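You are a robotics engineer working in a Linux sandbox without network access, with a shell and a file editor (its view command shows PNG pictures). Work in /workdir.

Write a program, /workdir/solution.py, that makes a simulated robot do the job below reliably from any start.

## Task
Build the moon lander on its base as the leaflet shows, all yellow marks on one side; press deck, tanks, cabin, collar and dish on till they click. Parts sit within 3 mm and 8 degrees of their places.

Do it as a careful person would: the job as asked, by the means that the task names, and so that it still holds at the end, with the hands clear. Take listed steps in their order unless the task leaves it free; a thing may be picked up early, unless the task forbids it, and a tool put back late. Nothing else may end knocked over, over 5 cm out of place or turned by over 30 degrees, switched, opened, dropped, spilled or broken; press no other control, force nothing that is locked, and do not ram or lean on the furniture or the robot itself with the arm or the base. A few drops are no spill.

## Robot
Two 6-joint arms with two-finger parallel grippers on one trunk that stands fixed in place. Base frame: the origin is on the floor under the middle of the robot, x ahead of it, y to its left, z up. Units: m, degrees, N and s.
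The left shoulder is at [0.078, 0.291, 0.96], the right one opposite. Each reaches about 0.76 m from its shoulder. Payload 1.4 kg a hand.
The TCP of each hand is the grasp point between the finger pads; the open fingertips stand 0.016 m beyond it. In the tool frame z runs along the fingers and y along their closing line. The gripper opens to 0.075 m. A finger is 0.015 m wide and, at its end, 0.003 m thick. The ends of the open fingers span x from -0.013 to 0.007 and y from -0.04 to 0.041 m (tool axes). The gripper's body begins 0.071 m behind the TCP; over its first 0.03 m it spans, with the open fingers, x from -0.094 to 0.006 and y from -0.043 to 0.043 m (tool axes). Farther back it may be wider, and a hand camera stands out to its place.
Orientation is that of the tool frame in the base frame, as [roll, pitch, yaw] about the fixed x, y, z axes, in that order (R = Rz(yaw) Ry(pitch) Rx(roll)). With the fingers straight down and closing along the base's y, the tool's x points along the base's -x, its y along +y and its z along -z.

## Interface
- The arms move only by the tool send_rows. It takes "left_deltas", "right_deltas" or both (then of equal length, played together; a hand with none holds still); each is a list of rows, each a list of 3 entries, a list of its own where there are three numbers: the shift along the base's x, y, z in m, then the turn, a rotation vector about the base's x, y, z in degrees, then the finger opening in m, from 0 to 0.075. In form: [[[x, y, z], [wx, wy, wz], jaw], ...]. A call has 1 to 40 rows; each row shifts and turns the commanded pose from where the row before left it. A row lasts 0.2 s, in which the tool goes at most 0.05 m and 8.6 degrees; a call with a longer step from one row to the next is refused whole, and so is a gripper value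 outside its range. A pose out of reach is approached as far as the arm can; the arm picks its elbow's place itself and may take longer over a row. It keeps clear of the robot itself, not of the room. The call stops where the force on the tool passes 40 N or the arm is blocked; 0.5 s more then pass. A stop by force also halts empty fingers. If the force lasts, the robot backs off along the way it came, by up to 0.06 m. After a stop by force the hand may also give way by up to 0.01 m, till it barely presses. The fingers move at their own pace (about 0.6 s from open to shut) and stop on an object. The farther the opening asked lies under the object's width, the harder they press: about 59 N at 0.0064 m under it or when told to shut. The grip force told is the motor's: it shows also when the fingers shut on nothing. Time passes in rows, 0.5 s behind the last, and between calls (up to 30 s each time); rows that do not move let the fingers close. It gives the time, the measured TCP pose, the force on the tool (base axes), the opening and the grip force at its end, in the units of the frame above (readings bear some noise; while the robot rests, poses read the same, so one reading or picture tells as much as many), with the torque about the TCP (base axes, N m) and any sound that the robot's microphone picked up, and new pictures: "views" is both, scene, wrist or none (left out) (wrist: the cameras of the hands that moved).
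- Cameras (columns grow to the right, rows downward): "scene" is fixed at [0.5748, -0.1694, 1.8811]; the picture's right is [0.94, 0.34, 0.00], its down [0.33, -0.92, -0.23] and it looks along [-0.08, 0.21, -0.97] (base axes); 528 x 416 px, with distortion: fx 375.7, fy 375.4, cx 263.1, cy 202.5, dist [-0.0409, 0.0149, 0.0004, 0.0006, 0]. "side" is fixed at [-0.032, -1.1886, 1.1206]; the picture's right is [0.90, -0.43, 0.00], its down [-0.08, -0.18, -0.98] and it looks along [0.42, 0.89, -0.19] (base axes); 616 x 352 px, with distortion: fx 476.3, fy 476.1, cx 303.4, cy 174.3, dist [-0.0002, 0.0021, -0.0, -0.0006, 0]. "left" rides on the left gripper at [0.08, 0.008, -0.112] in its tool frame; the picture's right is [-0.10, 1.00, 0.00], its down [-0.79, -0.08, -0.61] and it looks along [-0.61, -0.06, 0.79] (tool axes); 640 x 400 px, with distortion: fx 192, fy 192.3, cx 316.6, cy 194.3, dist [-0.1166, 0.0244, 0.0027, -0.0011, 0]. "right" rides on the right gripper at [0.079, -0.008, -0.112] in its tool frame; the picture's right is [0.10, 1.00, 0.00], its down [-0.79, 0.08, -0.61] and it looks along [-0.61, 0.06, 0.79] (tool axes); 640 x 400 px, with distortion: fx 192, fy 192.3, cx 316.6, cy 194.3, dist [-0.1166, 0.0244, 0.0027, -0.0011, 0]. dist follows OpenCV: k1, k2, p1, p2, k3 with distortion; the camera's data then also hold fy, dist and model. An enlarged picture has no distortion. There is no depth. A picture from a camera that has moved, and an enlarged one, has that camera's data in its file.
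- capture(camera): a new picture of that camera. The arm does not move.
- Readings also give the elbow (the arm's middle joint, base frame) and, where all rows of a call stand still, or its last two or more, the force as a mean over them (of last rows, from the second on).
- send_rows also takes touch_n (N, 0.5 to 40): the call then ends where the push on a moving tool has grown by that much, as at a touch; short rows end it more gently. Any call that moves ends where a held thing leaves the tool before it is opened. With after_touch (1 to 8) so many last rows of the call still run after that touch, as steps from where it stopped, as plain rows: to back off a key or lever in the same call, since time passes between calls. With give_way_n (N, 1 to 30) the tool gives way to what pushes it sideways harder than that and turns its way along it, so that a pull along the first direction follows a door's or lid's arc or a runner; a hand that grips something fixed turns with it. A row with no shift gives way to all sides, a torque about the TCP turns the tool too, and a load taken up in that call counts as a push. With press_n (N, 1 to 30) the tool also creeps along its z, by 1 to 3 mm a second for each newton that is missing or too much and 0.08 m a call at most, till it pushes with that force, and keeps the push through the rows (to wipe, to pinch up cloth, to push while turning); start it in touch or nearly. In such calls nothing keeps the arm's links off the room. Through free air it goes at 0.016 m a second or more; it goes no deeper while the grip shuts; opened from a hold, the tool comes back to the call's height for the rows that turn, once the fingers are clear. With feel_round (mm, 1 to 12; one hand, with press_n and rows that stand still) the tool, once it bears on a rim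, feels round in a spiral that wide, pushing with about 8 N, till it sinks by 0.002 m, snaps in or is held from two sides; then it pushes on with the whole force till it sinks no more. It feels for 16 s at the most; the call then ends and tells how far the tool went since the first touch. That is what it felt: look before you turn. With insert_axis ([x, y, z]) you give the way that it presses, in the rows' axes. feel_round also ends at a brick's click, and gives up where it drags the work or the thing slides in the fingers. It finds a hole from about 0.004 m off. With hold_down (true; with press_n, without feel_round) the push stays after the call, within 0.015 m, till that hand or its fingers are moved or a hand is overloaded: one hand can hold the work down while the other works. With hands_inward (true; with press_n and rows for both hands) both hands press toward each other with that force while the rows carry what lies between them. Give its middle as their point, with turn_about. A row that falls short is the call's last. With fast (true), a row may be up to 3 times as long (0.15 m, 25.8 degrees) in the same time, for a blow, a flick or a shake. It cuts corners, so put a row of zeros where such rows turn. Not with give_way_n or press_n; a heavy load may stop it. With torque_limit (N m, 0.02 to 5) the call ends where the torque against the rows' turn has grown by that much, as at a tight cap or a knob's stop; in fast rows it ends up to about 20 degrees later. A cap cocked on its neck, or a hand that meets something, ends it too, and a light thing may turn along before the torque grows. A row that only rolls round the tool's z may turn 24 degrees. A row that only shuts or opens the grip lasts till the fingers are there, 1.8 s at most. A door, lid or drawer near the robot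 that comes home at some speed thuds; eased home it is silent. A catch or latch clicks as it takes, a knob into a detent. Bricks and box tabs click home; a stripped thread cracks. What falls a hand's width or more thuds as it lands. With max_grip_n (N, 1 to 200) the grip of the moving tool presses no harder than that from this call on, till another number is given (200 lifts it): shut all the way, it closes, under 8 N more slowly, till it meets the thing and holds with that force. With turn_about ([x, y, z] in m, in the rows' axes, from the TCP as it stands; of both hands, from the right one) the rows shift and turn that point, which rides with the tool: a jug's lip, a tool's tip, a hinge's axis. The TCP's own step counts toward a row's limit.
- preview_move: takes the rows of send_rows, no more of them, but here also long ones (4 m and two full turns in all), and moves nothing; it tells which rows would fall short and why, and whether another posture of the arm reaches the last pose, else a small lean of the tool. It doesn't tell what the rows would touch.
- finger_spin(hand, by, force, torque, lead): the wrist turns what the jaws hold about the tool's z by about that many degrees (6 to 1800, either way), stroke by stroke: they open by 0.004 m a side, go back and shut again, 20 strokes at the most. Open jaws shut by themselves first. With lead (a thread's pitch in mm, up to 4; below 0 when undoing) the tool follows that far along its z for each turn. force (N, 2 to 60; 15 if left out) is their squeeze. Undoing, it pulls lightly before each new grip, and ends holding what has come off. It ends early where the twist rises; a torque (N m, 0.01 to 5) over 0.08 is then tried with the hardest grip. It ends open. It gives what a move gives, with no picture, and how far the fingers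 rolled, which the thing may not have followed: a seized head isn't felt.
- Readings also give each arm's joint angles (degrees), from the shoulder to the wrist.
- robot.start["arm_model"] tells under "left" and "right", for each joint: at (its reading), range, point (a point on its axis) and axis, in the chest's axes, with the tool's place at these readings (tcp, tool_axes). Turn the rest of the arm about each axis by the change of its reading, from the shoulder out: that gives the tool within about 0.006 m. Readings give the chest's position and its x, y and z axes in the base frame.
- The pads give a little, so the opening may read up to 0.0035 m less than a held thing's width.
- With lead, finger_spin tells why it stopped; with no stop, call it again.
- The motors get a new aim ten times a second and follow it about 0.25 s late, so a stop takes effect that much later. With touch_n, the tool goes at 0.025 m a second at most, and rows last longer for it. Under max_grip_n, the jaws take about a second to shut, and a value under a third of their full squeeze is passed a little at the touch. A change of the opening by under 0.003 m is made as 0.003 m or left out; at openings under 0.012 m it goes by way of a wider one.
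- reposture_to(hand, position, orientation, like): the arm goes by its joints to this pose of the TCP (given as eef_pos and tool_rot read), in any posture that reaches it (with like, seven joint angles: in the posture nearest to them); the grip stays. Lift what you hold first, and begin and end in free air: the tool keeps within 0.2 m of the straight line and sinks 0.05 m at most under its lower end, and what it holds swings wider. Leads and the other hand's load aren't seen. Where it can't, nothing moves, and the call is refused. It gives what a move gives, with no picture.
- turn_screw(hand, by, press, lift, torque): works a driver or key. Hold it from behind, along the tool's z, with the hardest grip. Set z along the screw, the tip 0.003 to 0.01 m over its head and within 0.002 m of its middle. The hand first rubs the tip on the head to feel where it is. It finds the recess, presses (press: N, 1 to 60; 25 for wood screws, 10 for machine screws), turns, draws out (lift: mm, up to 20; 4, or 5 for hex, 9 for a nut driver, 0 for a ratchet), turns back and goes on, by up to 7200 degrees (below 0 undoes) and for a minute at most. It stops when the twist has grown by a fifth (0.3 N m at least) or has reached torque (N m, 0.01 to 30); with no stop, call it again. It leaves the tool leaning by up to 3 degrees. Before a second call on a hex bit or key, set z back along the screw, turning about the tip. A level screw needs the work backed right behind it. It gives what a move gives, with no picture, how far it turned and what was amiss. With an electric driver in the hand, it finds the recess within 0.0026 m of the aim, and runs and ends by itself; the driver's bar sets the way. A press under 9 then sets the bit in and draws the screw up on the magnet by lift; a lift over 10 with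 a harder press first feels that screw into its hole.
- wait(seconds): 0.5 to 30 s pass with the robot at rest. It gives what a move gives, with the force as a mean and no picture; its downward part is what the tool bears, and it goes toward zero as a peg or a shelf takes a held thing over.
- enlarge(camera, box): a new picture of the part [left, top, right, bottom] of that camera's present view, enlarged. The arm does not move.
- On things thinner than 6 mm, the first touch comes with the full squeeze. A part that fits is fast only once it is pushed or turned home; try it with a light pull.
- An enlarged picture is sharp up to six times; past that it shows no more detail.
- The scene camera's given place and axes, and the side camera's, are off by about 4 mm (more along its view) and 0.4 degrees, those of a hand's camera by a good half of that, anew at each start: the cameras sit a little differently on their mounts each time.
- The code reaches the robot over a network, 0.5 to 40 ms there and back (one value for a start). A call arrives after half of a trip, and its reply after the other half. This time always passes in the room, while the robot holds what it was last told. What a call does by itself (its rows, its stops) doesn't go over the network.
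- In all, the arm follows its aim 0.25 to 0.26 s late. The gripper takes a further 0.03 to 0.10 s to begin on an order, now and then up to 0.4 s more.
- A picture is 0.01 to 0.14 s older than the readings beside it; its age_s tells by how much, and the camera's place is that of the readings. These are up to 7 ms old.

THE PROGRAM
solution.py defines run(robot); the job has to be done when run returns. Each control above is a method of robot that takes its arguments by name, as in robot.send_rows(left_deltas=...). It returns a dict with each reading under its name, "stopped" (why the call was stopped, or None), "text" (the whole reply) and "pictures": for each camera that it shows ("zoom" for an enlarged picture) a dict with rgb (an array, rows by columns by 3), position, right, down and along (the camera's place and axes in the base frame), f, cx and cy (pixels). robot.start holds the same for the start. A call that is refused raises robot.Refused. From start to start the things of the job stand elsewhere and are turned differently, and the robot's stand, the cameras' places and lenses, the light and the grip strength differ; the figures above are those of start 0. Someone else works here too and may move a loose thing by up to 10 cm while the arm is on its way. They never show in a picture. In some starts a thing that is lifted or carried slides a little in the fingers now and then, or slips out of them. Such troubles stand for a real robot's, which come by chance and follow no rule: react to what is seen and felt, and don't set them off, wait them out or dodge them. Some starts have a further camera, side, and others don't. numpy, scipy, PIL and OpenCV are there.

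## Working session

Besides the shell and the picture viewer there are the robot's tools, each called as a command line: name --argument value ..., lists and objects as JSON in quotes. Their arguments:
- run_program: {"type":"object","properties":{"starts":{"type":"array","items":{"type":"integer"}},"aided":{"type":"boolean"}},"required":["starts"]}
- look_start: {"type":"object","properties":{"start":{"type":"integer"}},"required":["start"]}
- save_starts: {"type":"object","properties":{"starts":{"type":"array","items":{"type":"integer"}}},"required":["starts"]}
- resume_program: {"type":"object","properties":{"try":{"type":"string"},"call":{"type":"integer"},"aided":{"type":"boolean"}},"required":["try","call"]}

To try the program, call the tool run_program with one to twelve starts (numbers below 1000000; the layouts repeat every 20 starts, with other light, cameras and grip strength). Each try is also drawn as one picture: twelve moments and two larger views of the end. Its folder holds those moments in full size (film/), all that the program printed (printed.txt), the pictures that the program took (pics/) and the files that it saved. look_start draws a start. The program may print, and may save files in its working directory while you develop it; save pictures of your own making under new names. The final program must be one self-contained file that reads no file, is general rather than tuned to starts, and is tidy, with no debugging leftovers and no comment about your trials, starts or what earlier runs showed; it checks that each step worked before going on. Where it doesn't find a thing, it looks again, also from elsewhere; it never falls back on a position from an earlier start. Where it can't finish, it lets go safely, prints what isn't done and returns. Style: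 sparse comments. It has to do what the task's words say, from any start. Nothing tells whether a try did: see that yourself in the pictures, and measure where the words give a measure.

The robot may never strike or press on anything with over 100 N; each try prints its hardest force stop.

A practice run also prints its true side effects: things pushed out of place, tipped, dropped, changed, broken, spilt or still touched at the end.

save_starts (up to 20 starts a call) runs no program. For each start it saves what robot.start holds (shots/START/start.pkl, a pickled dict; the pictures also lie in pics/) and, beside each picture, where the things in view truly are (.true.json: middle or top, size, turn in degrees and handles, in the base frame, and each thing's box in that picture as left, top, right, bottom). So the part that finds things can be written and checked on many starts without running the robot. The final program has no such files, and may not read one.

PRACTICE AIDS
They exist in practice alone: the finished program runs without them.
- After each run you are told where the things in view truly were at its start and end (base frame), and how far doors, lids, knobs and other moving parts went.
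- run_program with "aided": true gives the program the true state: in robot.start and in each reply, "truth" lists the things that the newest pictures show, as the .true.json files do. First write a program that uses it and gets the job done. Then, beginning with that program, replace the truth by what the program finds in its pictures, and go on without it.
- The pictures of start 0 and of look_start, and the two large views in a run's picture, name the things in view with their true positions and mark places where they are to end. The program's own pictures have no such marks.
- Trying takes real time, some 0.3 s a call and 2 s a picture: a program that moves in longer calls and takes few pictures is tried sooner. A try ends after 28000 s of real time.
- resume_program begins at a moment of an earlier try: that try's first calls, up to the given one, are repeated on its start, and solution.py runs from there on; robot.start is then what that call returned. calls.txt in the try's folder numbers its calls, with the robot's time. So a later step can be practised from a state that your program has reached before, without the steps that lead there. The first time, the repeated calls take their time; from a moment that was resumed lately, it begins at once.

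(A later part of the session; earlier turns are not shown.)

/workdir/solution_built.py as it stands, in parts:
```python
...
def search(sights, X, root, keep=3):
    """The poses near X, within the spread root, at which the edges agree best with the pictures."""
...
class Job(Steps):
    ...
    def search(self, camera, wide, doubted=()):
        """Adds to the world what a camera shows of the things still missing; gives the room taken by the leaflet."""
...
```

run_program --starts '[128,129,130,131,132,135,138]'

```text
start 128: the program ran to its end; ended at 1176 s after 898 calls; force stops 0; side effects: none; picture: runs/043_start128/film.png
truly, at the start (base frame, m): engine bell middle [0.281, 0.077, 0.766], turned 78.0 degrees; landing leg middle [0.513, -0.228, 0.783], turned -120.0 degrees; landing leg middle [0.386, -0.255, 0.758], turned -79.0 degrees; landing leg middle [0.515, -0.294, 0.783], turned -180.0 degrees; landing leg middle [0.514, -0.384, 0.754], turned -122.0 degrees; solar wing middle [0.417, -0.17, 0.756], turned -80.0 degrees; solar wing middle [0.292, -0.024, 0.756], turned 122.0 degrees; moon rover middle [0.31, -0.278, 0.758], turned -42.0 degrees; descent deck middle [0.485, 0.195, 0.774], turned -90.0 degrees; orange lander tank middle [0.4, 0.376, 0.763], turned -49.0 degrees; orange lander tank middle [0.319, 0.263, 0.763], turned 124.0 degrees; white lander tank middle [0.346, 0.45, 0.754], turned 3.0 degrees; white lander tank middle [0.29, 0.217, 0.763], turned 167.0 degrees; crew cabin middle [0.589, 0.447, 0.763], turned -5.0 degrees; docking collar middle [0.324, -0.356, 0.759], turned 15.0 degrees; dish antenna middle [0.39, -0.396, 0.761], turned -141.0 degrees
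truly, at the end (base frame, m): engine bell middle [0.45, 0.0, 0.79], turned 72.0 degrees; landing leg middle [0.399, 0.05, 0.799], turned 137.0 degrees; landing leg middle [0.501, -0.05, 0.799], turned -45.0 degrees; landing leg middle [0.4, -0.051, 0.799], turned -135.0 degrees; landing leg middle [0.501, 0.051, 0.799], turned 45.0 degrees; solar wing middle [0.45, -0.077, 0.86], turned -90.0 degrees; solar wing middle [0.45, 0.077, 0.86], turned 90.0 degrees; moon rover middle [0.373, 0.0, 0.774], turned -90.0 degrees; descent deck middle [0.45, 0.0, 0.833], turned -90.0 degrees; orange lander tank middle [0.45, 0.04, 0.833], turned -171.0 degrees; orange lander tank middle [0.45, -0.04, 0.833], turned 140.0 degrees; white lander tank middle [0.49, 0.0, 0.833], turned -41.0 degrees; white lander tank middle [0.41, 0.0, 0.833], turned 111.0 degrees; crew cabin middle [0.45, 0.0, 0.873], turned -90.0 degrees; docking collar middle [0.45, 0.0, 0.9], turned 87.0 degrees; dish antenna middle [0.45, 0.0, 0.916], turned -167.0 degrees
The lander is built.

start 129: the program ran to its end; ended at 1240 s after 907 calls; force stops 0; side effects: none; picture: runs/043_start129/film.png
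truly, at the start (base frame, m): engine bell middle [0.415, 0.095, 0.766], turned -90.0 degrees; landing leg middle [0.599, -0.447, 0.754], turned -100.0 degrees; landing leg middle [0.469, -0.464, 0.754], turned 27.0 degrees; landing leg middle [0.609, -0.237, 0.758], turned -152.0 degrees; landing leg middle [0.615, -0.392, 0.783], turned -180.0 degrees; solar wing middle [0.386, -0.074, 0.756], turned -137.0 degrees; solar wing middle [0.446, -0.214, 0.756], turned -12.0 degrees; moon rover middle [0.396, -0.294, 0.758], turned 39.0 degrees; descent deck middle [0.591, 0.175, 0.774], turned -62.0 degrees; orange lander tank middle [0.535, 0.376, 0.754], turned -156.0 degrees; orange lander tank middle [0.462, 0.159, 0.763], turned -81.0 degrees; white lander tank middle [0.457, 0.414, 0.754], turned 76.0 degrees; white lander tank middle [0.387, 0.219, 0.763], turned 136.0 degrees; crew cabin middle [0.678, 0.317, 0.772], turned -176.0 degrees; docking collar middle [0.507, -0.307, 0.759], turned -104.0 degrees; dish antenna middle [0.414, -0.419, 0.761], turned -24.0 degrees
truly, at the end (base frame, m): engine bell middle [0.55, -0.05, 0.79], turned 171.0 degrees; landing leg middle [0.601, -0.101, 0.799], turned -45.0 degrees; landing leg middle [0.601, 0.001, 0.799], turned 46.0 degrees; landing leg middle [0.499, 0.0, 0.799], turned 135.0 degrees; landing leg middle [0.5, -0.101, 0.799], turned -135.0 degrees; solar wing middle [0.55, -0.127, 0.86], turned -90.0 degrees; solar wing middle [0.551, 0.027, 0.86], turned 90.0 degrees; moon rover middle [0.473, -0.05, 0.774], turned 90.0 degrees; descent deck middle [0.55, -0.05, 0.833], turned -90.0 degrees; orange lander tank middle [0.55, -0.01, 0.833], turned -165.0 degrees; orange lander tank middle [0.551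, -0.09, 0.833], turned -60.0 degrees; white lander tank middle [0.59, -0.05, 0.833], turned 58.0 degrees; white lander tank middle [0.51, -0.05, 0.833], turned -169.0 degrees; crew cabin middle [0.55, -0.05, 0.873], turned -90.0 degrees; docking collar middle [0.55, -0.05, 0.9], turned -94.0 degrees; dish antenna middle [0.55, -0.05, 0.916], turned -11.0 degrees
The lander is built.

start 130: the program ran to its end; ended at 1278 s after 956 calls; force stops 0; side effects: none; picture: runs/043_start130/film.png
truly, at the start (base frame, m): engine bell middle [0.394, 0.144, 0.766], turned 147.0 degrees; landing leg middle [0.615, -0.198, 0.783], turned -180.0 degrees; landing leg middle [0.414, -0.182, 0.758], turned -98.0 degrees; landing leg middle [0.568, -0.255, 0.758], turned 20.0 degrees; landing leg middle [0.465, -0.408, 0.754], turned 51.0 degrees; solar wing middle [0.555, -0.141, 0.756], turned -2.0 degrees; solar wing middle [0.391, -0.04, 0.756], turned 78.0 degrees; moon rover middle [0.413, -0.298, 0.758], turned 113.0 degrees; descent deck middle [0.585, 0.195, 0.774], turned -90.0 degrees; orange lander tank middle [0.46, 0.396, 0.763], turned 123.0 degrees; orange lander tank middle [0.475, 0.235, 0.763], turned -90.0 degrees; white lander tank middle [0.391, 0.427, 0.754], turned -112.0 degrees; white lander tank middle [0.403, 0.223, 0.763], turned -102.0 degrees; crew cabin middle [0.575, 0.409, 0.771], turned -137.0 degrees; docking collar middle [0.591, -0.387, 0.759], turned -112.0 degrees; dish antenna middle [0.517, -0.272, 0.761], turned 86.0 degrees
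truly, at the end (base frame, m): engine bell middle [0.55, 0.0, 0.79], turned 106.0 degrees; landing leg middle [0.5, -0.051, 0.799], turned -135.0 degrees; landing leg middle [0.5, 0.05, 0.799], turned 135.0 degrees; landing leg middle [0.601, 0.051, 0.799], turned 46.0 degrees; landing leg middle [0.601, -0.051, 0.799], turned -45.0 degrees; solar wing middle [0.55, 0.077, 0.86], turned 91.0 degrees; solar wing middle [0.552, -0.077, 0.86], turned -89.0 degrees; moon rover middle [0.473, 0.0, 0.774], turned 90.0 degrees; descent deck middle [0.551, 0.0, 0.833], turned -90.0 degrees; orange lander tank middle [0.55, 0.04, 0.833], turned 11.0 degrees; orange lander tank middle [0.551, -0.04, 0.833], turned -43.0 degrees; white lander tank middle [0.591, 0.0, 0.833], turned -179.0 degrees; white lander tank middle [0.511, 0.0, 0.833], turned -136.0 degrees; crew cabin middle [0.551, 0.0, 0.873], turned -89.0 degrees; docking collar middle [0.551, 0.0, 0.9], turned -129.0 degrees; dish antenna middle [0.551, 0.0, 0.916], turned 63.0 degrees
The lander is built.

start 131: the program ran to its end; ended at 1292 s after 998 calls; force stops 0; side effects: none; picture: runs/043_start131/film.png
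truly, at the start (base frame, m): engine bell middle [0.348, 0.227, 0.766], turned -40.0 degrees; landing leg middle [0.363, -0.241, 0.758], turned -163.0 degrees; landing leg middle [0.442, -0.192, 0.758], turned 116.0 degrees; landing leg middle [0.565, -0.194, 0.783], turned 180.0 degrees; landing leg middle [0.564, -0.236, 0.761], turned -45.0 degrees; solar wing middle [0.48, -0.086, 0.756], turned -90.0 degrees; solar wing middle [0.4, -0.086, 0.756], turned -90.0 degrees; moon rover middle [0.361, -0.167, 0.758], turned 50.0 degrees; descent deck middle [0.535, 0.295, 0.774], turned -90.0 degrees; orange lander tank middle [0.439, 0.439, 0.763], turned 51.0 degrees; orange lander tank middle [0.425, 0.335, 0.763], turned -90.0 degrees; white lander tank middle [0.367, 0.383, 0.763], turned -13.0 degrees; white lander tank middle [0.377, 0.311, 0.763], turned -62.0 degrees; crew cabin middle [0.647, 0.46, 0.769], turned 103.0 degrees; docking collar middle [0.489, -0.308, 0.756], turned -34.0 degrees; dish antenna middle [0.433, -0.262, 0.761], turned 175.0 degrees
truly, at the end (base frame, m): engine bell middle [0.501, 0.1, 0.79], turned 32.0 degrees; landing leg middle [0.551, 0.049, 0.799], turned -45.0 degrees; landing leg middle [0.45, 0.151, 0.799], turned 134.0 degrees; landing leg middle [0.45, 0.049, 0.799], turned -135.0 degrees; landing leg middle [0.551, 0.151, 0.799], turned 46.0 degrees; solar wing middle [0.501, 0.023, 0.86], turned -90.0 degrees; solar wing middle [0.5, 0.177, 0.86], turned 90.0 degrees; moon rover middle [0.424, 0.1, 0.774], turned 91.0 degrees; descent deck middle [0.501, 0.1, 0.833], turned -90.0 degrees; orange lander tank middle [0.501, 0.14, 0.833], turned -41.0 degrees; orange lander tank middle [0.501, 0.06, 0.833],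 turned 147.0 degrees; white lander tank middle [0.461, 0.1, 0.833], turned -1.0 degrees; white lander tank middle [0.541, 0.1, 0.833], turned -73.0 degrees; crew cabin middle [0.501, 0.1, 0.873], turned -90.0 degrees; docking collar middle [0.501, 0.1, 0.9], turned -20.0 degrees; dish antenna middle [0.501, 0.1, 0.916], turned -157.0 degrees
Trying again: the right arm was stopped
The lander is built.

start 132: the program ran to its end; ended at 1208 s after 925 calls; force stops 0; side effects: none; picture: runs/043_start132/film.png
truly, at the start (base frame, m): engine bell middle [0.32, 0.079, 0.766], turned 21.0 degrees; landing leg middle [0.565, -0.298, 0.783], turned -180.0 degrees; landing leg middle [0.539, -0.376, 0.758], turned 52.0 degrees; landing leg middle [0.443, -0.374, 0.758], turned 27.0 degrees; landing leg middle [0.565, -0.442, 0.783], turned -180.0 degrees; solar wing middle [0.48, -0.286, 0.756], turned -90.0 degrees; solar wing middle [0.323, -0.242, 0.756], turned 70.0 degrees; moon rover middle [0.35, -0.389, 0.758], turned 134.0 degrees; descent deck middle [0.535, 0.095, 0.774], turned -90.0 degrees; orange lander tank middle [0.626, 0.221, 0.763], turned 168.0 degrees; orange lander tank middle [0.327, 0.148, 0.763], turned -171.0 degrees; white lander tank middle [0.464, 0.374, 0.754], turned 150.0 degrees; white lander tank middle [0.424, 0.082, 0.763], turned 135.0 degrees; crew cabin middle [0.505, 0.276, 0.772], turned 103.0 degrees; docking collar middle [0.371, -0.493, 0.759], turned -164.0 degrees; dish antenna middle [0.499, -0.472, 0.761], turned -152.0 degrees
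truly, at the end (base frame, m): engine bell middle [0.5, -0.1, 0.79], turned -89.0 degrees; landing leg middle [0.45, -0.05, 0.799], turned 136.0 degrees; landing leg middle [0.551, -0.049, 0.799], turned 46.0 degrees; landing leg middle [0.551, -0.152, 0.799], turned -45.0 degrees; landing leg middle [0.45, -0.151, 0.799], turned -135.0 degrees; solar wing middle [0.501, -0.177, 0.86], turned -90.0 degrees; solar wing middle [0.501, -0.023, 0.86], turned 90.0 degrees; moon rover middle [0.423, -0.1, 0.774], turned 90.0 degrees; descent deck middle [0.501, -0.1, 0.833], turned -90.0 degrees; orange lander tank middle [0.501, -0.06, 0.833], turned 76.0 degrees; orange lander tank middle [0.501, -0.14, 0.833], turned -103.0 degrees; white lander tank middle [0.541, -0.1, 0.833], turned 152.0 degrees; white lander tank middle [0.461, -0.1, 0.833], turned 70.0 degrees; crew cabin middle [0.501, -0.1, 0.873], turned -90.0 degrees; docking collar middle [0.501, -0.1, 0.9], turned -114.0 degrees; dish antenna middle [0.501, -0.1, 0.916], turned -140.0 degrees
The lander is built.

start 135: the program ran to its end; ended at 1218 s after 884 calls; force stops 0; side effects: none; picture: runs/043_start135/film.png
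truly, at the start (base frame, m): engine bell middle [0.279, 0.029, 0.766], turned -157.0 degrees; landing leg middle [0.386, -0.328, 0.758], turned 11.0 degrees; landing leg middle [0.508, -0.239, 0.758], turned 2.0 degrees; landing leg middle [0.393, -0.401, 0.758], turned -134.0 degrees; landing leg middle [0.521, -0.452, 0.756], turned 116.0 degrees; solar wing middle [0.39, -0.205, 0.756], turned 7.0 degrees; solar wing middle [0.271, -0.131, 0.756], turned 118.0 degrees; moon rover middle [0.438, -0.459, 0.755], turned -27.0 degrees; descent deck middle [0.485, 0.145, 0.774], turned -90.0 degrees; orange lander tank middle [0.354, 0.365, 0.753], turned 0.0 degrees; orange lander tank middle [0.337, 0.142, 0.763], turned -4.0 degrees; white lander tank middle [0.348, 0.29, 0.763], turned -135.0 degrees; white lander tank middle [0.272, 0.155, 0.763], turned 129.0 degrees; crew cabin middle [0.464, 0.297, 0.772], turned 27.0 degrees; docking collar middle [0.444, -0.396, 0.759], turned 161.0 degrees; dish antenna middle [0.329, -0.331, 0.761], turned -152.0 degrees
truly, at the end (base frame, m): engine bell middle [0.45, -0.05, 0.79], turned 106.0 degrees; landing leg middle [0.399, 0.0, 0.799], turned 136.0 degrees; landing leg middle [0.5, -0.101, 0.799], turned -47.0 degrees; landing leg middle [0.501, 0.0, 0.799], turned 45.0 degrees; landing leg middle [0.399, -0.101, 0.799], turned -136.0 degrees; solar wing middle [0.45, -0.127, 0.86], turned -90.0 degrees; solar wing middle [0.45, 0.027, 0.86], turned 90.0 degrees; moon rover middle [0.374, -0.05, 0.774], turned 89.0 degrees; descent deck middle [0.45, -0.05, 0.833], turned -90.0 degrees; orange lander tank middle [0.45, -0.09, 0.833], turned -147.0 degrees; orange lander tank middle [0.45, -0.01, 0.833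], turned -16.0 degrees; white lander tank middle [0.49, -0.05, 0.833], turned -111.0 degrees; white lander tank middle [0.41, -0.05, 0.833], turned -113.0 degrees; crew cabin middle [0.45, -0.05, 0.873], turned -90.0 degrees; docking collar middle [0.45, -0.05, 0.9], turned -176.0 degrees; dish antenna middle [0.45, -0.05, 0.916], turned -150.0 degrees
The lander is built.

start 138: the program ran to its end; ended at 1474 s after 1090 calls; force stops 0; side effects: none; picture: runs/043_start138/film.png
truly, at the start (base frame, m): engine bell middle [0.416, 0.086, 0.766], turned 70.0 degrees; landing leg middle [0.665, -0.248, 0.783], turned -180.0 degrees; landing leg middle [0.665, -0.296, 0.783], turned -180.0 degrees; landing leg middle [0.569, -0.415, 0.758], turned -49.0 degrees; landing leg middle [0.665, -0.392, 0.783], turned -180.0 degrees; solar wing middle [0.421, -0.087, 0.756], turned -102.0 degrees; solar wing middle [0.484, -0.202, 0.756], turned 8.0 degrees; moon rover middle [0.568, -0.256, 0.758], turned -120.0 degrees; descent deck middle [0.635, 0.145, 0.774], turned -90.0 degrees; orange lander tank middle [0.538, 0.323, 0.763], turned -139.0 degrees; orange lander tank middle [0.727, 0.217, 0.763], turned 161.0 degrees; white lander tank middle [0.66, 0.439, 0.754], turned -171.0 degrees; white lander tank middle [0.414, 0.164, 0.763], turned 91.0 degrees; crew cabin middle [0.592, 0.258, 0.772], turned -176.0 degrees; docking collar middle [0.449, -0.401, 0.759], turned -79.0 degrees; dish antenna middle [0.508, -0.349, 0.761], turned -128.0 degrees
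truly, at the end (base frame, m): engine bell middle [0.601, -0.05, 0.79], turned -22.0 degrees; landing leg middle [0.55, -0.1, 0.799], turned -136.0 degrees; landing leg middle [0.55, 0.0, 0.799], turned 136.0 degrees; landing leg middle [0.653, -0.1, 0.799], turned -42.0 degrees; landing leg middle [0.652, 0.001, 0.799], turned 46.0 degrees; solar wing middle [0.601, -0.127, 0.86], turned -90.0 degrees; solar wing middle [0.601, 0.027, 0.86], turned 90.0 degrees; moon rover middle [0.524, -0.05, 0.774], turned -90.0 degrees; descent deck middle [0.601, -0.05, 0.833], turned -90.0 degrees; orange lander tank middle [0.601, -0.09, 0.833], turned -125.0 degrees; orange lander tank middle [0.601, -0.01, 0.833], turned 114.0 degrees; white lander tank middle [0.641, -0.05, 0.833], turned 49.0 degrees; white lander tank middle [0.561, -0.05, 0.833], turned 45.0 degrees; crew cabin middle [0.601, -0.05, 0.873], turned -90.0 degrees; docking collar middle [0.601, -0.05, 0.9], turned -36.0 degrees; dish antenna middle [0.601, -0.05, 0.916], turned -103.0 degrees
The lander is built.
```

```bash
cd /workdir; grep -c "heard: snap" runs/043_*/out.txt; grep -h "HITCH\|thud\|left the tool" runs/043_*/out.txt | cut -c1-170; python - <<'E'
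import glob,re,numpy as np
from collections import defaultdict
D=defaultdict(list)
for f in sorted(glob.glob('runs/043_*/out.txt')+glob.glob('runs/038_*/out.txt')+glob.glob('runs/02[67]_*/out.txt')):
    L=[l for l in open(f) if 'CHECK' in l]
    if not L: continue
    t=L[-1].split()[0]; L=[l for l in L if l.split()[0]==t]
    if len(L)<10: continue
    for l in L:
        m=re.search(r'CHECK ([a-z ]+) ([\d.]+) (\d+) \[\s*([\d.]+)\s+([\d.]+)\s*\]',l)
        if int(m[3])>=60: D[m[1]].append((float(m[4]),float(m[5]),float(m[2]),f[5:17]))
for k,v in D.items():
    a=np.array([x[:3] for x in v]);print(k,len(v),'shift med/max',np.median(a[:,0]),a[:,0].max(),'deg med/max',np.median(a[:,1]),a[:,1].max(),v[a[:,1].argmax()],'min score',a[:,2].min())
E
```

```text
runs/043_start128/out.txt:8
runs/043_start129/out.txt:8
runs/043_start130/out.txt:8
runs/043_start131/out.txt:8
runs/043_start132/out.txt:8
runs/043_start135/out.txt:8
runs/043_start138/out.txt:8
 312.5   REPLY send_rows stopped in row 6 (right hand): the held thing left the tool; the commanded pose is now the measured one ['stopped in row 6 (right hand): the held
 313.2 HITCH send < follow < lift < pick < advance < <lambda> < persist the right arm was stopped
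deck 25 shift med/max 0.1 0.2 deg med/max 0.2 0.4 (0.1, 0.4, 0.68, '027_start113') min score 0.63
cabin 25 shift med/max 0.1 0.3 deg med/max 0.3 0.9 (0.2, 0.9, 0.64, '027_start116') min score 0.64
wing 50 shift med/max 1.4 2.3 deg med/max 3.9 5.2 (1.1, 5.2, 0.77, '038_start124') min score 0.67
bell 25 shift med/max 0.6 0.8 deg med/max 0.2 0.8 (0.7, 0.8, 0.73, '043_start128') min score 0.62
dish 25 shift med/max 1.0 1.6 deg med/max 1.0 1.4 (1.2, 1.4, 0.7, '038_start127') min score 0.6
orange tank 45 shift med/max 0.6 0.9 deg med/max 0.7 1.1 (0.9, 1.1, 0.82, '027_start113') min score 0.66
white tank 25 shift med/max 0.1 0.3 deg med/max 0.4 0.8 (0.1, 0.8, 0.81, '038_start125') min score 0.71
rover 25 shift med/max 0.2 0.4 deg med/max 0.4 1.1 (0.2, 1.1, 0.69, '043_start131') min score 0.66
collar 25 shift med/max 0.2 0.7 deg med/max 0.4 0.8 (0.2, 0.8, 0.71, '043_start135') min score 0.66
leg 100 shift med/max 0.8 1.9 deg med/max 1.3 3.1 (0.7, 3.1, 0.59, '027_start116') min score 0.59
```

run_program --starts '[133,134,136,137,139,142,145]'

```text
start 133: the program ran to its end; ended at 1310 s after 943 calls; force stops 0; side effects: none; picture: runs/044_start133/film.png
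truly, at the start (base frame, m): engine bell middle [0.372, -0.071, 0.766], turned -9.0 degrees; landing leg middle [0.615, -0.248, 0.783], turned -180.0 degrees; landing leg middle [0.581, -0.467, 0.754], turned 45.0 degrees; landing leg middle [0.44, -0.34, 0.758], turned -93.0 degrees; landing leg middle [0.574, -0.314, 0.758], turned 170.0 degrees; solar wing middle [0.53, -0.236, 0.756], turned -90.0 degrees; solar wing middle [0.443, -0.192, 0.756], turned -11.0 degrees; moon rover middle [0.482, -0.332, 0.758], turned 179.0 degrees; descent deck middle [0.608, 0.139, 0.774], turned 23.0 degrees; orange lander tank middle [0.578, 0.33, 0.763], turned 87.0 degrees; orange lander tank middle [0.475, 0.185, 0.763], turned -90.0 degrees; white lander tank middle [0.489, 0.273, 0.763], turned 57.0 degrees; white lander tank middle [0.378, 0.152, 0.763], turned 94.0 degrees; crew cabin middle [0.516, 0.414, 0.763], turned -172.0 degrees; docking collar middle [0.395, -0.297, 0.759], turned -18.0 degrees; dish antenna middle [0.496, -0.443, 0.761], turned -46.0 degrees
truly, at the end (base frame, m): engine bell middle [0.55, -0.051, 0.79], turned -10.0 degrees; landing leg middle [0.499, -0.101, 0.799], turned -135.0 degrees; landing leg middle [0.602, -0.1, 0.799], turned -41.0 degrees; landing leg middle [0.601, 0.001, 0.799], turned 46.0 degrees; landing leg middle [0.5, 0.001, 0.799], turned 135.0 degrees; solar wing middle [0.551, 0.027, 0.86], turned 90.0 degrees; solar wing middle [0.55, -0.127, 0.86], turned -90.0 degrees; moon rover middle [0.473, -0.05, 0.774], turned -90.0 degrees; descent deck middle [0.551, -0.05, 0.833], turned -90.0 degrees; orange lander tank middle [0.551, -0.01, 0.833], turned 1.0 degrees; orange lander tank middle [0.55, -0.09,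 0.833], turned -51.0 degrees; white lander tank middle [0.511, -0.05, 0.833], turned 101.0 degrees; white lander tank middle [0.591, -0.05, 0.833], turned -12.0 degrees; crew cabin middle [0.551, -0.05, 0.873], turned -90.0 degrees; docking collar middle [0.551, -0.05, 0.9], turned -52.0 degrees; dish antenna middle [0.551, -0.05, 0.916], turned -54.0 degrees
Trying again: the cabin is not where it was
The lander is built.

start 134: the program ran to its end; ended at 1186 s after 861 calls; force stops 0; side effects: none; picture: runs/044_start134/film.png
truly, at the start (base frame, m): engine bell middle [0.349, 0.268, 0.766], turned 29.0 degrees; landing leg middle [0.545, -0.182, 0.76], turned 161.0 degrees; landing leg middle [0.532, -0.211, 0.758], turned -24.0 degrees; landing leg middle [0.593, -0.301, 0.754], turned -163.0 degrees; landing leg middle [0.378, -0.296, 0.754], turned 57.0 degrees; solar wing middle [0.48, -0.086, 0.756], turned -90.0 degrees; solar wing middle [0.336, -0.1, 0.756], turned 112.0 degrees; moon rover middle [0.411, -0.097, 0.758], turned -34.0 degrees; descent deck middle [0.535, 0.295, 0.774], turned -90.0 degrees; orange lander tank middle [0.402, 0.445, 0.763], turned -59.0 degrees; orange lander tank middle [0.434, 0.291, 0.763], turned 94.0 degrees; white lander tank middle [0.473, 0.46, 0.763], turned -110.0 degrees; white lander tank middle [0.349, 0.347, 0.763], turned -171.0 degrees; crew cabin middle [0.564, 0.478, 0.772], turned -55.0 degrees; docking collar middle [0.457, -0.189, 0.759], turned -162.0 degrees; dish antenna middle [0.471, -0.278, 0.761], turned -32.0 degrees
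truly, at the end (base frame, m): engine bell middle [0.501, 0.1, 0.79], turned 120.0 degrees; landing leg middle [0.551, 0.049, 0.799], turned -46.0 degrees; landing leg middle [0.551, 0.151, 0.799], turned 46.0 degrees; landing leg middle [0.449, 0.05, 0.799], turned -137.0 degrees; landing leg middle [0.449, 0.151, 0.799], turned 135.0 degrees; solar wing middle [0.5, 0.023, 0.86], turned -90.0 degrees; solar wing middle [0.501, 0.177, 0.86], turned 90.0 degrees; moon rover middle [0.424, 0.1, 0.774], turned -90.0 degrees; descent deck middle [0.501, 0.1, 0.833], turned -90.0 degrees; orange lander tank middle [0.501, 0.14, 0.833], turned -145.0 degrees; orange lander tank middle [0.5, 0.06, 0.833], turned 3.0 degrees; white lander tank middle [0.461, 0.1, 0.833], turned -113.0 degrees; white lander tank middle [0.541, 0.1, 0.833], turned 121.0 degrees; crew cabin middle [0.501, 0.1, 0.873], turned -90.0 degrees; docking collar middle [0.501, 0.1, 0.9], turned -104.0 degrees; dish antenna middle [0.501, 0.1, 0.916], turned -2.0 degrees
Trying again: the leg is not where it was
The lander is built.

start 136: the program ran to its end; ended at 1457 s after 1044 calls; force stops 0; side effects: none; picture: runs/044_start136/film.png
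truly, at the start (base frame, m): engine bell middle [0.445, 0.073, 0.766], turned -158.0 degrees; landing leg middle [0.67, -0.265, 0.783], turned -164.0 degrees; landing leg middle [0.468, -0.287, 0.758], turned 153.0 degrees; landing leg middle [0.676, -0.417, 0.75], turned 134.0 degrees; landing leg middle [0.611, -0.344, 0.758], turned 178.0 degrees; solar wing middle [0.595, -0.176, 0.756], turned -97.0 degrees; solar wing middle [0.475, -0.149, 0.756], turned 23.0 degrees; moon rover middle [0.519, -0.383, 0.758], turned -57.0 degrees; descent deck middle [0.673, 0.217, 0.774], turned -7.0 degrees; orange lander tank middle [0.494, 0.391, 0.763], turned 25.0 degrees; orange lander tank middle [0.473, 0.246, 0.763], turned -84.0 degrees; white lander tank middle [0.481, 0.48, 0.754], turned 48.0 degrees; white lander tank middle [0.527, 0.182, 0.763], turned 72.0 degrees; crew cabin middle [0.737, 0.367, 0.772], turned 52.0 degrees; docking collar middle [0.57, -0.269, 0.759], turned 167.0 degrees; dish antenna middle [0.463, -0.422, 0.755], turned -4.0 degrees
truly, at the end (base frame, m): engine bell middle [0.6, 0.001, 0.79], turned -127.0 degrees; landing leg middle [0.55, -0.05, 0.799], turned -136.0 degrees; landing leg middle [0.55, 0.051, 0.799], turned 135.0 degrees; landing leg middle [0.652, -0.051, 0.799], turned -44.0 degrees; landing leg middle [0.652, 0.051, 0.799], turned 46.0 degrees; solar wing middle [0.601, 0.077, 0.86], turned 90.0 degrees; solar wing middle [0.6, -0.077, 0.86], turned -90.0 degrees; moon rover middle [0.524, 0.001, 0.774], turned -90.0 degrees; descent deck middle [0.601, 0.0, 0.833], turned -90.0 degrees; orange lander tank middle [0.601, -0.04, 0.833], turned 56.0 degrees; orange lander tank middle [0.601, 0.04, 0.833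], turned -97.0 degrees; white lander tank middle [0.641, 0.0, 0.833], turned -36.0 degrees; white lander tank middle [0.561, 0.0, 0.833], turned 53.0 degrees; crew cabin middle [0.601, 0.0, 0.873], turned -90.0 degrees; docking collar middle [0.601, 0.0, 0.9], turned -149.0 degrees; dish antenna middle [0.601, 0.0, 0.916], turned 88.0 degrees
The lander is built.

start 137: the program ran to its end; ended at 1302 s after 933 calls; force stops 0; side effects: none; picture: runs/044_start137/film.png
truly, at the start (base frame, m): engine bell middle [0.315, 0.145, 0.766], turned -90.0 degrees; landing leg middle [0.481, -0.333, 0.758], turned 163.0 degrees; landing leg middle [0.46, -0.255, 0.758], turned 17.0 degrees; landing leg middle [0.342, -0.208, 0.758], turned 132.0 degrees; landing leg middle [0.323, -0.293, 0.758], turned 61.0 degrees; solar wing middle [0.269, 0.018, 0.756], turned 76.0 degrees; solar wing middle [0.279, -0.104, 0.756], turned -129.0 degrees; moon rover middle [0.436, -0.197, 0.758], turned 119.0 degrees; descent deck middle [0.485, 0.195, 0.774], turned -90.0 degrees; orange lander tank middle [0.475, 0.474, 0.754], turned 114.0 degrees; orange lander tank middle [0.314, 0.255, 0.763], turned 26.0 degrees; white lander tank middle [0.371, 0.328, 0.763], turned 5.0 degrees; white lander tank middle [0.322, 0.209, 0.763], turned 4.0 degrees; crew cabin middle [0.507, 0.39, 0.772], turned 24.0 degrees; docking collar middle [0.364, -0.41, 0.756], turned 150.0 degrees; dish antenna middle [0.495, -0.427, 0.755], turned -159.0 degrees
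truly, at the end (base frame, m): engine bell middle [0.45, 0.0, 0.79], turned -142.0 degrees; landing leg middle [0.399, -0.05, 0.799], turned -137.0 degrees; landing leg middle [0.4, 0.051, 0.799], turned 135.0 degrees; landing leg middle [0.501, -0.051, 0.799], turned -45.0 degrees; landing leg middle [0.501, 0.051, 0.799], turned 46.0 degrees; solar wing middle [0.451, 0.077, 0.86], turned 90.0 degrees; solar wing middle [0.45, -0.077, 0.86], turned -90.0 degrees; moon rover middle [0.373, 0.0, 0.774], turned 90.0 degrees; descent deck middle [0.45, 0.0, 0.833], turned -90.0 degrees; orange lander tank middle [0.45, -0.04, 0.833], turned 121.0 degrees; orange lander tank middle [0.451, 0.04, 0.833], turned 34.0 degrees; white lander tank middle [0.49, 0.0, 0.833], turned 5.0 degrees; white lander tank middle [0.41, 0.0, 0.833], turned -50.0 degrees; crew cabin middle [0.45, 0.0, 0.873], turned -90.0 degrees; docking collar middle [0.45, 0.0, 0.9], turned -133.0 degrees; dish antenna middle [0.45, 0.0, 0.916], turned -41.0 degrees
Trying again: the orange tank is not where it was
The lander is built.

start 139: the program ran to its end; ended at 1257 s after 907 calls; force stops 0; side effects: none; picture: runs/044_start139/film.png
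truly, at the start (base frame, m): engine bell middle [0.365, 0.045, 0.766], turned -90.0 degrees; landing leg middle [0.565, -0.298, 0.783], turned -180.0 degrees; landing leg middle [0.565, -0.346, 0.783], turned -180.0 degrees; landing leg middle [0.565, -0.394, 0.783], turned -180.0 degrees; landing leg middle [0.557, -0.5, 0.754], turned -5.0 degrees; solar wing middle [0.333, -0.282, 0.756], turned -103.0 degrees; solar wing middle [0.47, -0.279, 0.756], turned -73.0 degrees; moon rover middle [0.427, -0.397, 0.758], turned -163.0 degrees; descent deck middle [0.535, 0.095, 0.774], turned -90.0 degrees; orange lander tank middle [0.626, 0.223, 0.763], turned 106.0 degrees; orange lander tank middle [0.288, 0.094, 0.752], turned 89.0 degrees; white lander tank middle [0.317, 0.25, 0.763], turned -169.0 degrees; white lander tank middle [0.406, 0.13, 0.763], turned 13.0 degrees; crew cabin middle [0.39, 0.358, 0.763], turned -140.0 degrees; docking collar middle [0.379, -0.424, 0.759], turned 89.0 degrees; dish antenna middle [0.463, -0.474, 0.761], turned 44.0 degrees
truly, at the end (base frame, m): engine bell middle [0.501, -0.1, 0.79], turned 127.0 degrees; landing leg middle [0.551, -0.151, 0.799], turned -46.0 degrees; landing leg middle [0.45, -0.15, 0.799], turned -136.0 degrees; landing leg middle [0.45, -0.05, 0.799], turned 137.0 degrees; landing leg middle [0.551, -0.049, 0.799], turned 46.0 degrees; solar wing middle [0.501, -0.177, 0.86], turned -90.0 degrees; solar wing middle [0.501, -0.023, 0.86], turned 90.0 degrees; moon rover middle [0.424, -0.1, 0.774], turned -90.0 degrees; descent deck middle [0.501, -0.1, 0.833], turned -90.0 degrees; orange lander tank middle [0.501, -0.06, 0.833], turned 13.0 degrees; orange lander tank middle [0.501, -0.14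, 0.833], turned -116.0 degrees; white lander tank middle [0.461, -0.1, 0.833], turned 120.0 degrees; white lander tank middle [0.541, -0.1, 0.833], turned -70.0 degrees; crew cabin middle [0.501, -0.1, 0.873], turned -90.0 degrees; docking collar middle [0.501, -0.1, 0.9], turned 46.0 degrees; dish antenna middle [0.501, -0.1, 0.916], turned 13.0 degrees
Trying again: the leg is not where it was
Trying again: the right arm was stopped
The lander is built.

start 142: the program ran to its end; ended at 1341 s after 1005 calls; force stops 0; side effects: none; picture: runs/044_start142/film.png
truly, at the start (base frame, m): engine bell middle [0.422, 0.117, 0.766], turned 92.0 degrees; landing leg middle [0.665, -0.148, 0.783], turned -180.0 degrees; landing leg middle [0.654, -0.207, 0.758], turned -151.0 degrees; landing leg middle [0.602, -0.311, 0.758], turned -84.0 degrees; landing leg middle [0.456, -0.241, 0.758], turned 72.0 degrees; solar wing middle [0.534, -0.095, 0.756], turned -17.0 degrees; solar wing middle [0.429, -0.038, 0.756], turned 87.0 degrees; moon rover middle [0.467, -0.309, 0.758], turned 16.0 degrees; descent deck middle [0.635, 0.245, 0.774], turned -90.0 degrees; orange lander tank middle [0.608, 0.422, 0.763], turned 8.0 degrees; orange lander tank middle [0.515, 0.263, 0.763], turned 1.0 degrees; white lander tank middle [0.414, 0.44, 0.763], turned 107.0 degrees; white lander tank middle [0.411, 0.269, 0.763], turned 100.0 degrees; crew cabin middle [0.469, 0.357, 0.772], turned -155.0 degrees; docking collar middle [0.54, -0.216, 0.759], turned -129.0 degrees; dish antenna middle [0.548, -0.343, 0.761], turned 120.0 degrees
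truly, at the end (base frame, m): engine bell middle [0.6, 0.05, 0.79], turned 72.0 degrees; landing leg middle [0.55, -0.001, 0.799], turned -136.0 degrees; landing leg middle [0.652, -0.001, 0.799], turned -46.0 degrees; landing leg middle [0.652, 0.1, 0.799], turned 44.0 degrees; landing leg middle [0.55, 0.1, 0.799], turned 135.0 degrees; solar wing middle [0.6, 0.127, 0.86], turned 91.0 degrees; solar wing middle [0.602, -0.027, 0.86], turned -89.0 degrees; moon rover middle [0.524, 0.05, 0.774], turned 90.0 degrees; descent deck middle [0.601, 0.05, 0.833], turned -90.0 degrees; orange lander tank middle [0.601, 0.01, 0.833], turned 51.0 degrees; orange lander tank middle [0.601, 0.09, 0.833], turned -87.0 degrees; white lander tank middle [0.641, 0.05, 0.833], turned 121.0 degrees; white lander tank middle [0.561, 0.05, 0.833], turned 90.0 degrees; crew cabin middle [0.601, 0.05, 0.873], turned -89.0 degrees; docking collar middle [0.601, 0.05, 0.9], turned -78.0 degrees; dish antenna middle [0.601, 0.05, 0.916], turned 147.0 degrees
Trying again: the leg is not where it was
The lander is built.

start 145: the program ran to its end; ended at 1659 s after 1169 calls; force stops 0; side effects: none; picture: runs/044_start145/film.png
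truly, at the start (base frame, m): engine bell middle [0.465, 0.095, 0.766], turned -90.0 degrees; landing leg middle [0.482, -0.396, 0.758], turned -22.0 degrees; landing leg middle [0.611, -0.269, 0.758], turned 40.0 degrees; landing leg middle [0.543, -0.229, 0.758], turned -124.0 degrees; landing leg middle [0.625, -0.44, 0.754], turned 0.0 degrees; solar wing middle [0.434, -0.055, 0.756], turned 110.0 degrees; solar wing middle [0.456, -0.206, 0.756], turned -94.0 degrees; moon rover middle [0.457, -0.35, 0.758], turned -55.0 degrees; descent deck middle [0.635, 0.145, 0.774], turned -90.0 degrees; orange lander tank middle [0.672, 0.286, 0.763], turned 121.0 degrees; orange lander tank middle [0.542, 0.199, 0.763], turned 47.0 degrees; white lander tank middle [0.47, 0.447, 0.754], turned -161.0 degrees; white lander tank middle [0.436, 0.151, 0.763], turned 151.0 degrees; crew cabin middle [0.605, 0.389, 0.763], turned -153.0 degrees; docking collar middle [0.597, -0.336, 0.759], turned 125.0 degrees; dish antenna middle [0.58, -0.395, 0.761], turned -90.0 degrees
truly, at the end (base frame, m): engine bell middle [0.601, -0.05, 0.79], turned -87.0 degrees; landing leg middle [0.55, -0.101, 0.799], turned -136.0 degrees; landing leg middle [0.55, 0.001, 0.799], turned 135.0 degrees; landing leg middle [0.653, 0.0, 0.799], turned 40.0 degrees; landing leg middle [0.651, -0.101, 0.799], turned -45.0 degrees; solar wing middle [0.601, 0.027, 0.86], turned 90.0 degrees; solar wing middle [0.601, -0.127, 0.86], turned -90.0 degrees; moon rover middle [0.524, -0.05, 0.774], turned -90.0 degrees; descent deck middle [0.601, -0.05, 0.833], turned -90.0 degrees; orange lander tank middle [0.601, -0.09, 0.833], turned -143.0 degrees; orange lander tank middle [0.601,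 -0.01, 0.833], turned -44.0 degrees; white lander tank middle [0.641, -0.05, 0.833], turned 167.0 degrees; white lander tank middle [0.561, -0.05, 0.833], turned 92.0 degrees; crew cabin middle [0.601, -0.05, 0.873], turned -90.0 degrees; docking collar middle [0.601, -0.05, 0.9], turned -137.0 degrees; dish antenna middle [0.601, -0.05, 0.916], turned -29.0 degrees
Trying again: the leg is not where it was
Trying again: the right arm was stopped
The lander is built.
```

```bash
cd /workdir; grep -c "heard: snap" runs/044_*/out.txt; grep "HITCH\|thud\|left the tool" runs/044_*/out.txt | cut -c10-170; for s in 044_start145 044_start133 043_start138; do echo "-- $s"; grep "CHECK leg\|straighten\|== leg fit\|CHECK wing" runs/$s/out.txt | cut -c1-150; done
```

```text
runs/044_start133/out.txt:8
runs/044_start134/out.txt:8
runs/044_start136/out.txt:8
runs/044_start137/out.txt:8
runs/044_start139/out.txt:8
runs/044_start142/out.txt:8
runs/044_start145/out.txt:8
start133/out.txt: 897.1 HITCH inspect < pick < advance < <lambda> < persist the cabin is not where it was
start134/out.txt: 471.4 HITCH inspect < pick < advance < <lambda> < persist the leg is not where it was
start137/out.txt: 901.7 HITCH inspect < pick < advance < <lambda> < persist the orange tank is not where it was
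start139/out.txt: 387.0 HITCH inspect < pick < advance < <lambda> < persist the leg is not where it was
start139/out.txt:1159.3   REPLY send_rows stopped in row 6 (right hand): the held thing left the tool; the commanded pose is now the measured one ['stopped in ro
start139/out.txt:1160.0 HITCH send < follow < lift < pick < advance < <lambda> < persist the right arm was stopped
start142/out.txt: 545.9 HITCH inspect < pick < advance < <lambda> < persist the leg is not where it was
start145/out.txt: 619.0 HITCH inspect < pick < advance < <lambda> < persist the leg is not where it was
start145/out.txt:1459.8   REPLY send_rows stopped in row 6 (right hand): the held thing left the tool; the commanded pose is now the measured one ['heard: thud',
start145/out.txt:1460.5 HITCH send < follow < travel < fit < advance < <lambda> < persist the right arm was stopped
-- 044_start145
 306.3 == leg fit right 0.1 q [ 26.  44.  90.  -2.  74. -13.] grip [-0. 11. 24.] [ 0.  -0.8 -0.6] [1. 0. 0.] call 261
 343.5   CHECK leg 0.65 633 [0.7 1. ] [-0.6  0.1 -0.8]
 416.4 == leg fit left 0.1 q [ 26.  57.  63.   9.  75. -12.] grip [-0. 15. 21.] [-0.  -0.8 -0.6] [ 1. -0. -0.] call 334
 459.1   CHECK leg 0.67 402 [2.  6.4] [-0.   0.6 -6.4]
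 459.1 NOTE straighten 6.4
 483.4   CHECK leg 0.66 405 [1.4 4.5] [ 0.   0.6 -4.4]
 558.5 == leg fit left 0.3 q [ 45.  61.  54.  21. 124.  35.] grip [ 5. -5. 19.] [-0.5  0.5 -0.6] [-0.7 -0.7 -0. ] call 431
 595.8   CHECK leg 0.66 596 [0.4 0.7] [ 0.2 -0.  -0.7]
 746.8 == leg fit right 0.2 q [ 16.  61.  51.  33.  72. -23.] grip [  0. -12.  24.] [ 0.   0.6 -0.8] [-1.  0. -0.] call 547
 775.9   CHECK leg 0.64 431 [0.8 1.3] [-0.4  1.2  0.1]
1334.4   CHECK wing 0.8 745 [1.5 4.6] [ 4.3 -1.8 -0. ]
1434.0   CHECK wing 0.78 910 [1.1 5.1] [-3.8 -3.4  0.1]
1651.1   CHECK leg 0.68 300 [0.7 1. ] [0.9 0.1 0.5]
1651.1   CHECK leg 0.71 67 [1.2 1.2] [-0.3 -0.1 -1.2]
1651.1   CHECK leg 0.66 297 [0.6 2.1] [-0.9  0.1 -1.8]
1651.1   CHECK wing 0.77 434 [1. 5.] [-3.8 -3.2  0.1]
1651.1   CHECK wing 0.77 400 [1.3 3.9] [ 3.8 -0.9  0.3]
1651.1   CHECK leg 0.76 64 [0.9 1.4] [-0.4  1.3 -0.4]
-- 044_start133
 263.4 == leg fit right 0.4 q [ 23.  38.  88.  26.  79. -19.] grip [ 8.  0. 20.] [-0.5 -0.  -0.9] [ 0. -1.  0.] call 214
 298.3   CHECK leg 0.61 542 [0.6 2.1] [0.5 0.8 1.9]
 353.9 == leg fit right 0.1 q [ 29.  34. 106. -11.  76. -10.] grip [-0. 12. 23.] [ 0.  -0.8 -0.6] [1. 0. 0.] call 286
 395.2   CHECK leg 0.59 603 [1.1 1.3] [-1.   0.4 -0.6]
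 466.1 == leg fit left 0.1 q [28. 47. 83. -2. 78. -8.] grip [-0. 14. 23.] [ 0.  -0.8 -0.6] [1. 0. 0.] call 359
 502.1   CHECK leg 0.63 445 [1.3 1.6] [0.7 0.9 1.2]
 581.0 == leg fit left 2.3 q [35. 62. 52. 19. 83. -6.] grip [-8.  0. 20.] [ 0.7 -0.  -0.7] [ 0.  1. -0.] call 424
 617.3   CHECK leg 0.63 289 [2.9 2.4] [-0.3  0.6 -2.3]
 617.3 NOTE straighten 2.3
 635.8   CHECK leg 0.63 265 [0.5 0.8] [ 0.6 -0.1 -0.4]
1060.9   CHECK wing 0.66 990 [1.3 4. ] [ 4.  -0.2 -0. ]
1162.3   CHECK wing 0.68 1174 [1.2 4.5] [-4.5  0.2 -0.1]
1301.8   CHECK leg 0.59 300 [1.  1.9] [1.1 0.1 1.5]
1301.8   CHECK leg 0.68 67 [0.9 1.5] [-0.2  1.5  0.3]
1301.8   CHECK leg 0.63 296 [0.8 2.5] [-1.2  0.2 -2.2]
1301.8   CHECK leg 0.7 63 [0.8 1.1] [-0.2  1.1  0.4]
1301.8   CHECK wing 0.72 439 [1.6 3.9] [-3.8  0.6 -0.7]
1301.8   CHECK wing 0.71 397 [2.4 4. ] [3.9 0.5 0.1]
-- 043_start138
 270.4 == leg fit right 1.3 q [ 19.  42.  86.  14.  74. -21.] grip [ 6. -0. 17.] [-0.6  0.  -0.8] [ 0. -1. -0.] call 234
 296.9   CHECK leg 0.63 579 [0.7 1. ] [-0.  -0.1 -1. ]
 319.1 == leg fit right 0.3 q [ 36.  46.  85.   4. 116.  24.] grip [ 5.  5. 19.] [-0.5 -0.6 -0.6] [ 0.7 -0.7  0. ] call 274
 354.2   CHECK leg 0.64 608 [0.5 0.6] [-0.   0.   0.6]
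 461.8 == leg fit left 0.1 q [ 26.  64.  51.  18.  78. -15.] grip [-0. 12. 23.] [ 0.  -0.8 -0.6] [ 1.  0. -0.] call 365
 497.7   CHECK leg 0.68 408 [0.6 1.3] [0.6 0.9 0.7]
 607.3 == leg fit right 0.1 q [ 16.  57.  58.  27.  71. -23.] grip [  0. -12.  24.] [-0.   0.7 -0.8] [-1. -0. -0.] call 456
 651.3   CHECK leg 0.58 425 [1.9 6.7] [-0.5  0.9  6.6]
 651.3 NOTE straighten 6.6
 679.5   CHECK leg 0.6 422 [0.7 3.2] [-0.6  1.1  2.9]
1185.2   CHECK wing 0.75 713 [1.3 5.2] [-4.2 -3.  -0. ]
1279.9   CHECK wing 0.82 678 [1.3 5.2] [ 4.  -3.2 -0.2]
1466.0   CHECK wing 0.75 462 [1.6 4.7] [ 3.8 -2.8  0.1]
1466.0   CHECK wing 0.74 449 [1.4 4.5] [-4.  -2.  -0.5]
1466.0   CHECK leg 0.64 299 [0.9 1.4] [1.1 0.  0.7]
1466.0   CHECK leg 0.72 67 [0.6 1.2] [0.4 1.1 0.1]
1466.0   CHECK leg 0.63 295 [0.8 1.3] [-0.9  0.1 -1. ]
1466.0   CHECK leg 0.7 64 [0.7 1. ] [-0.   0.9  0.4]
```

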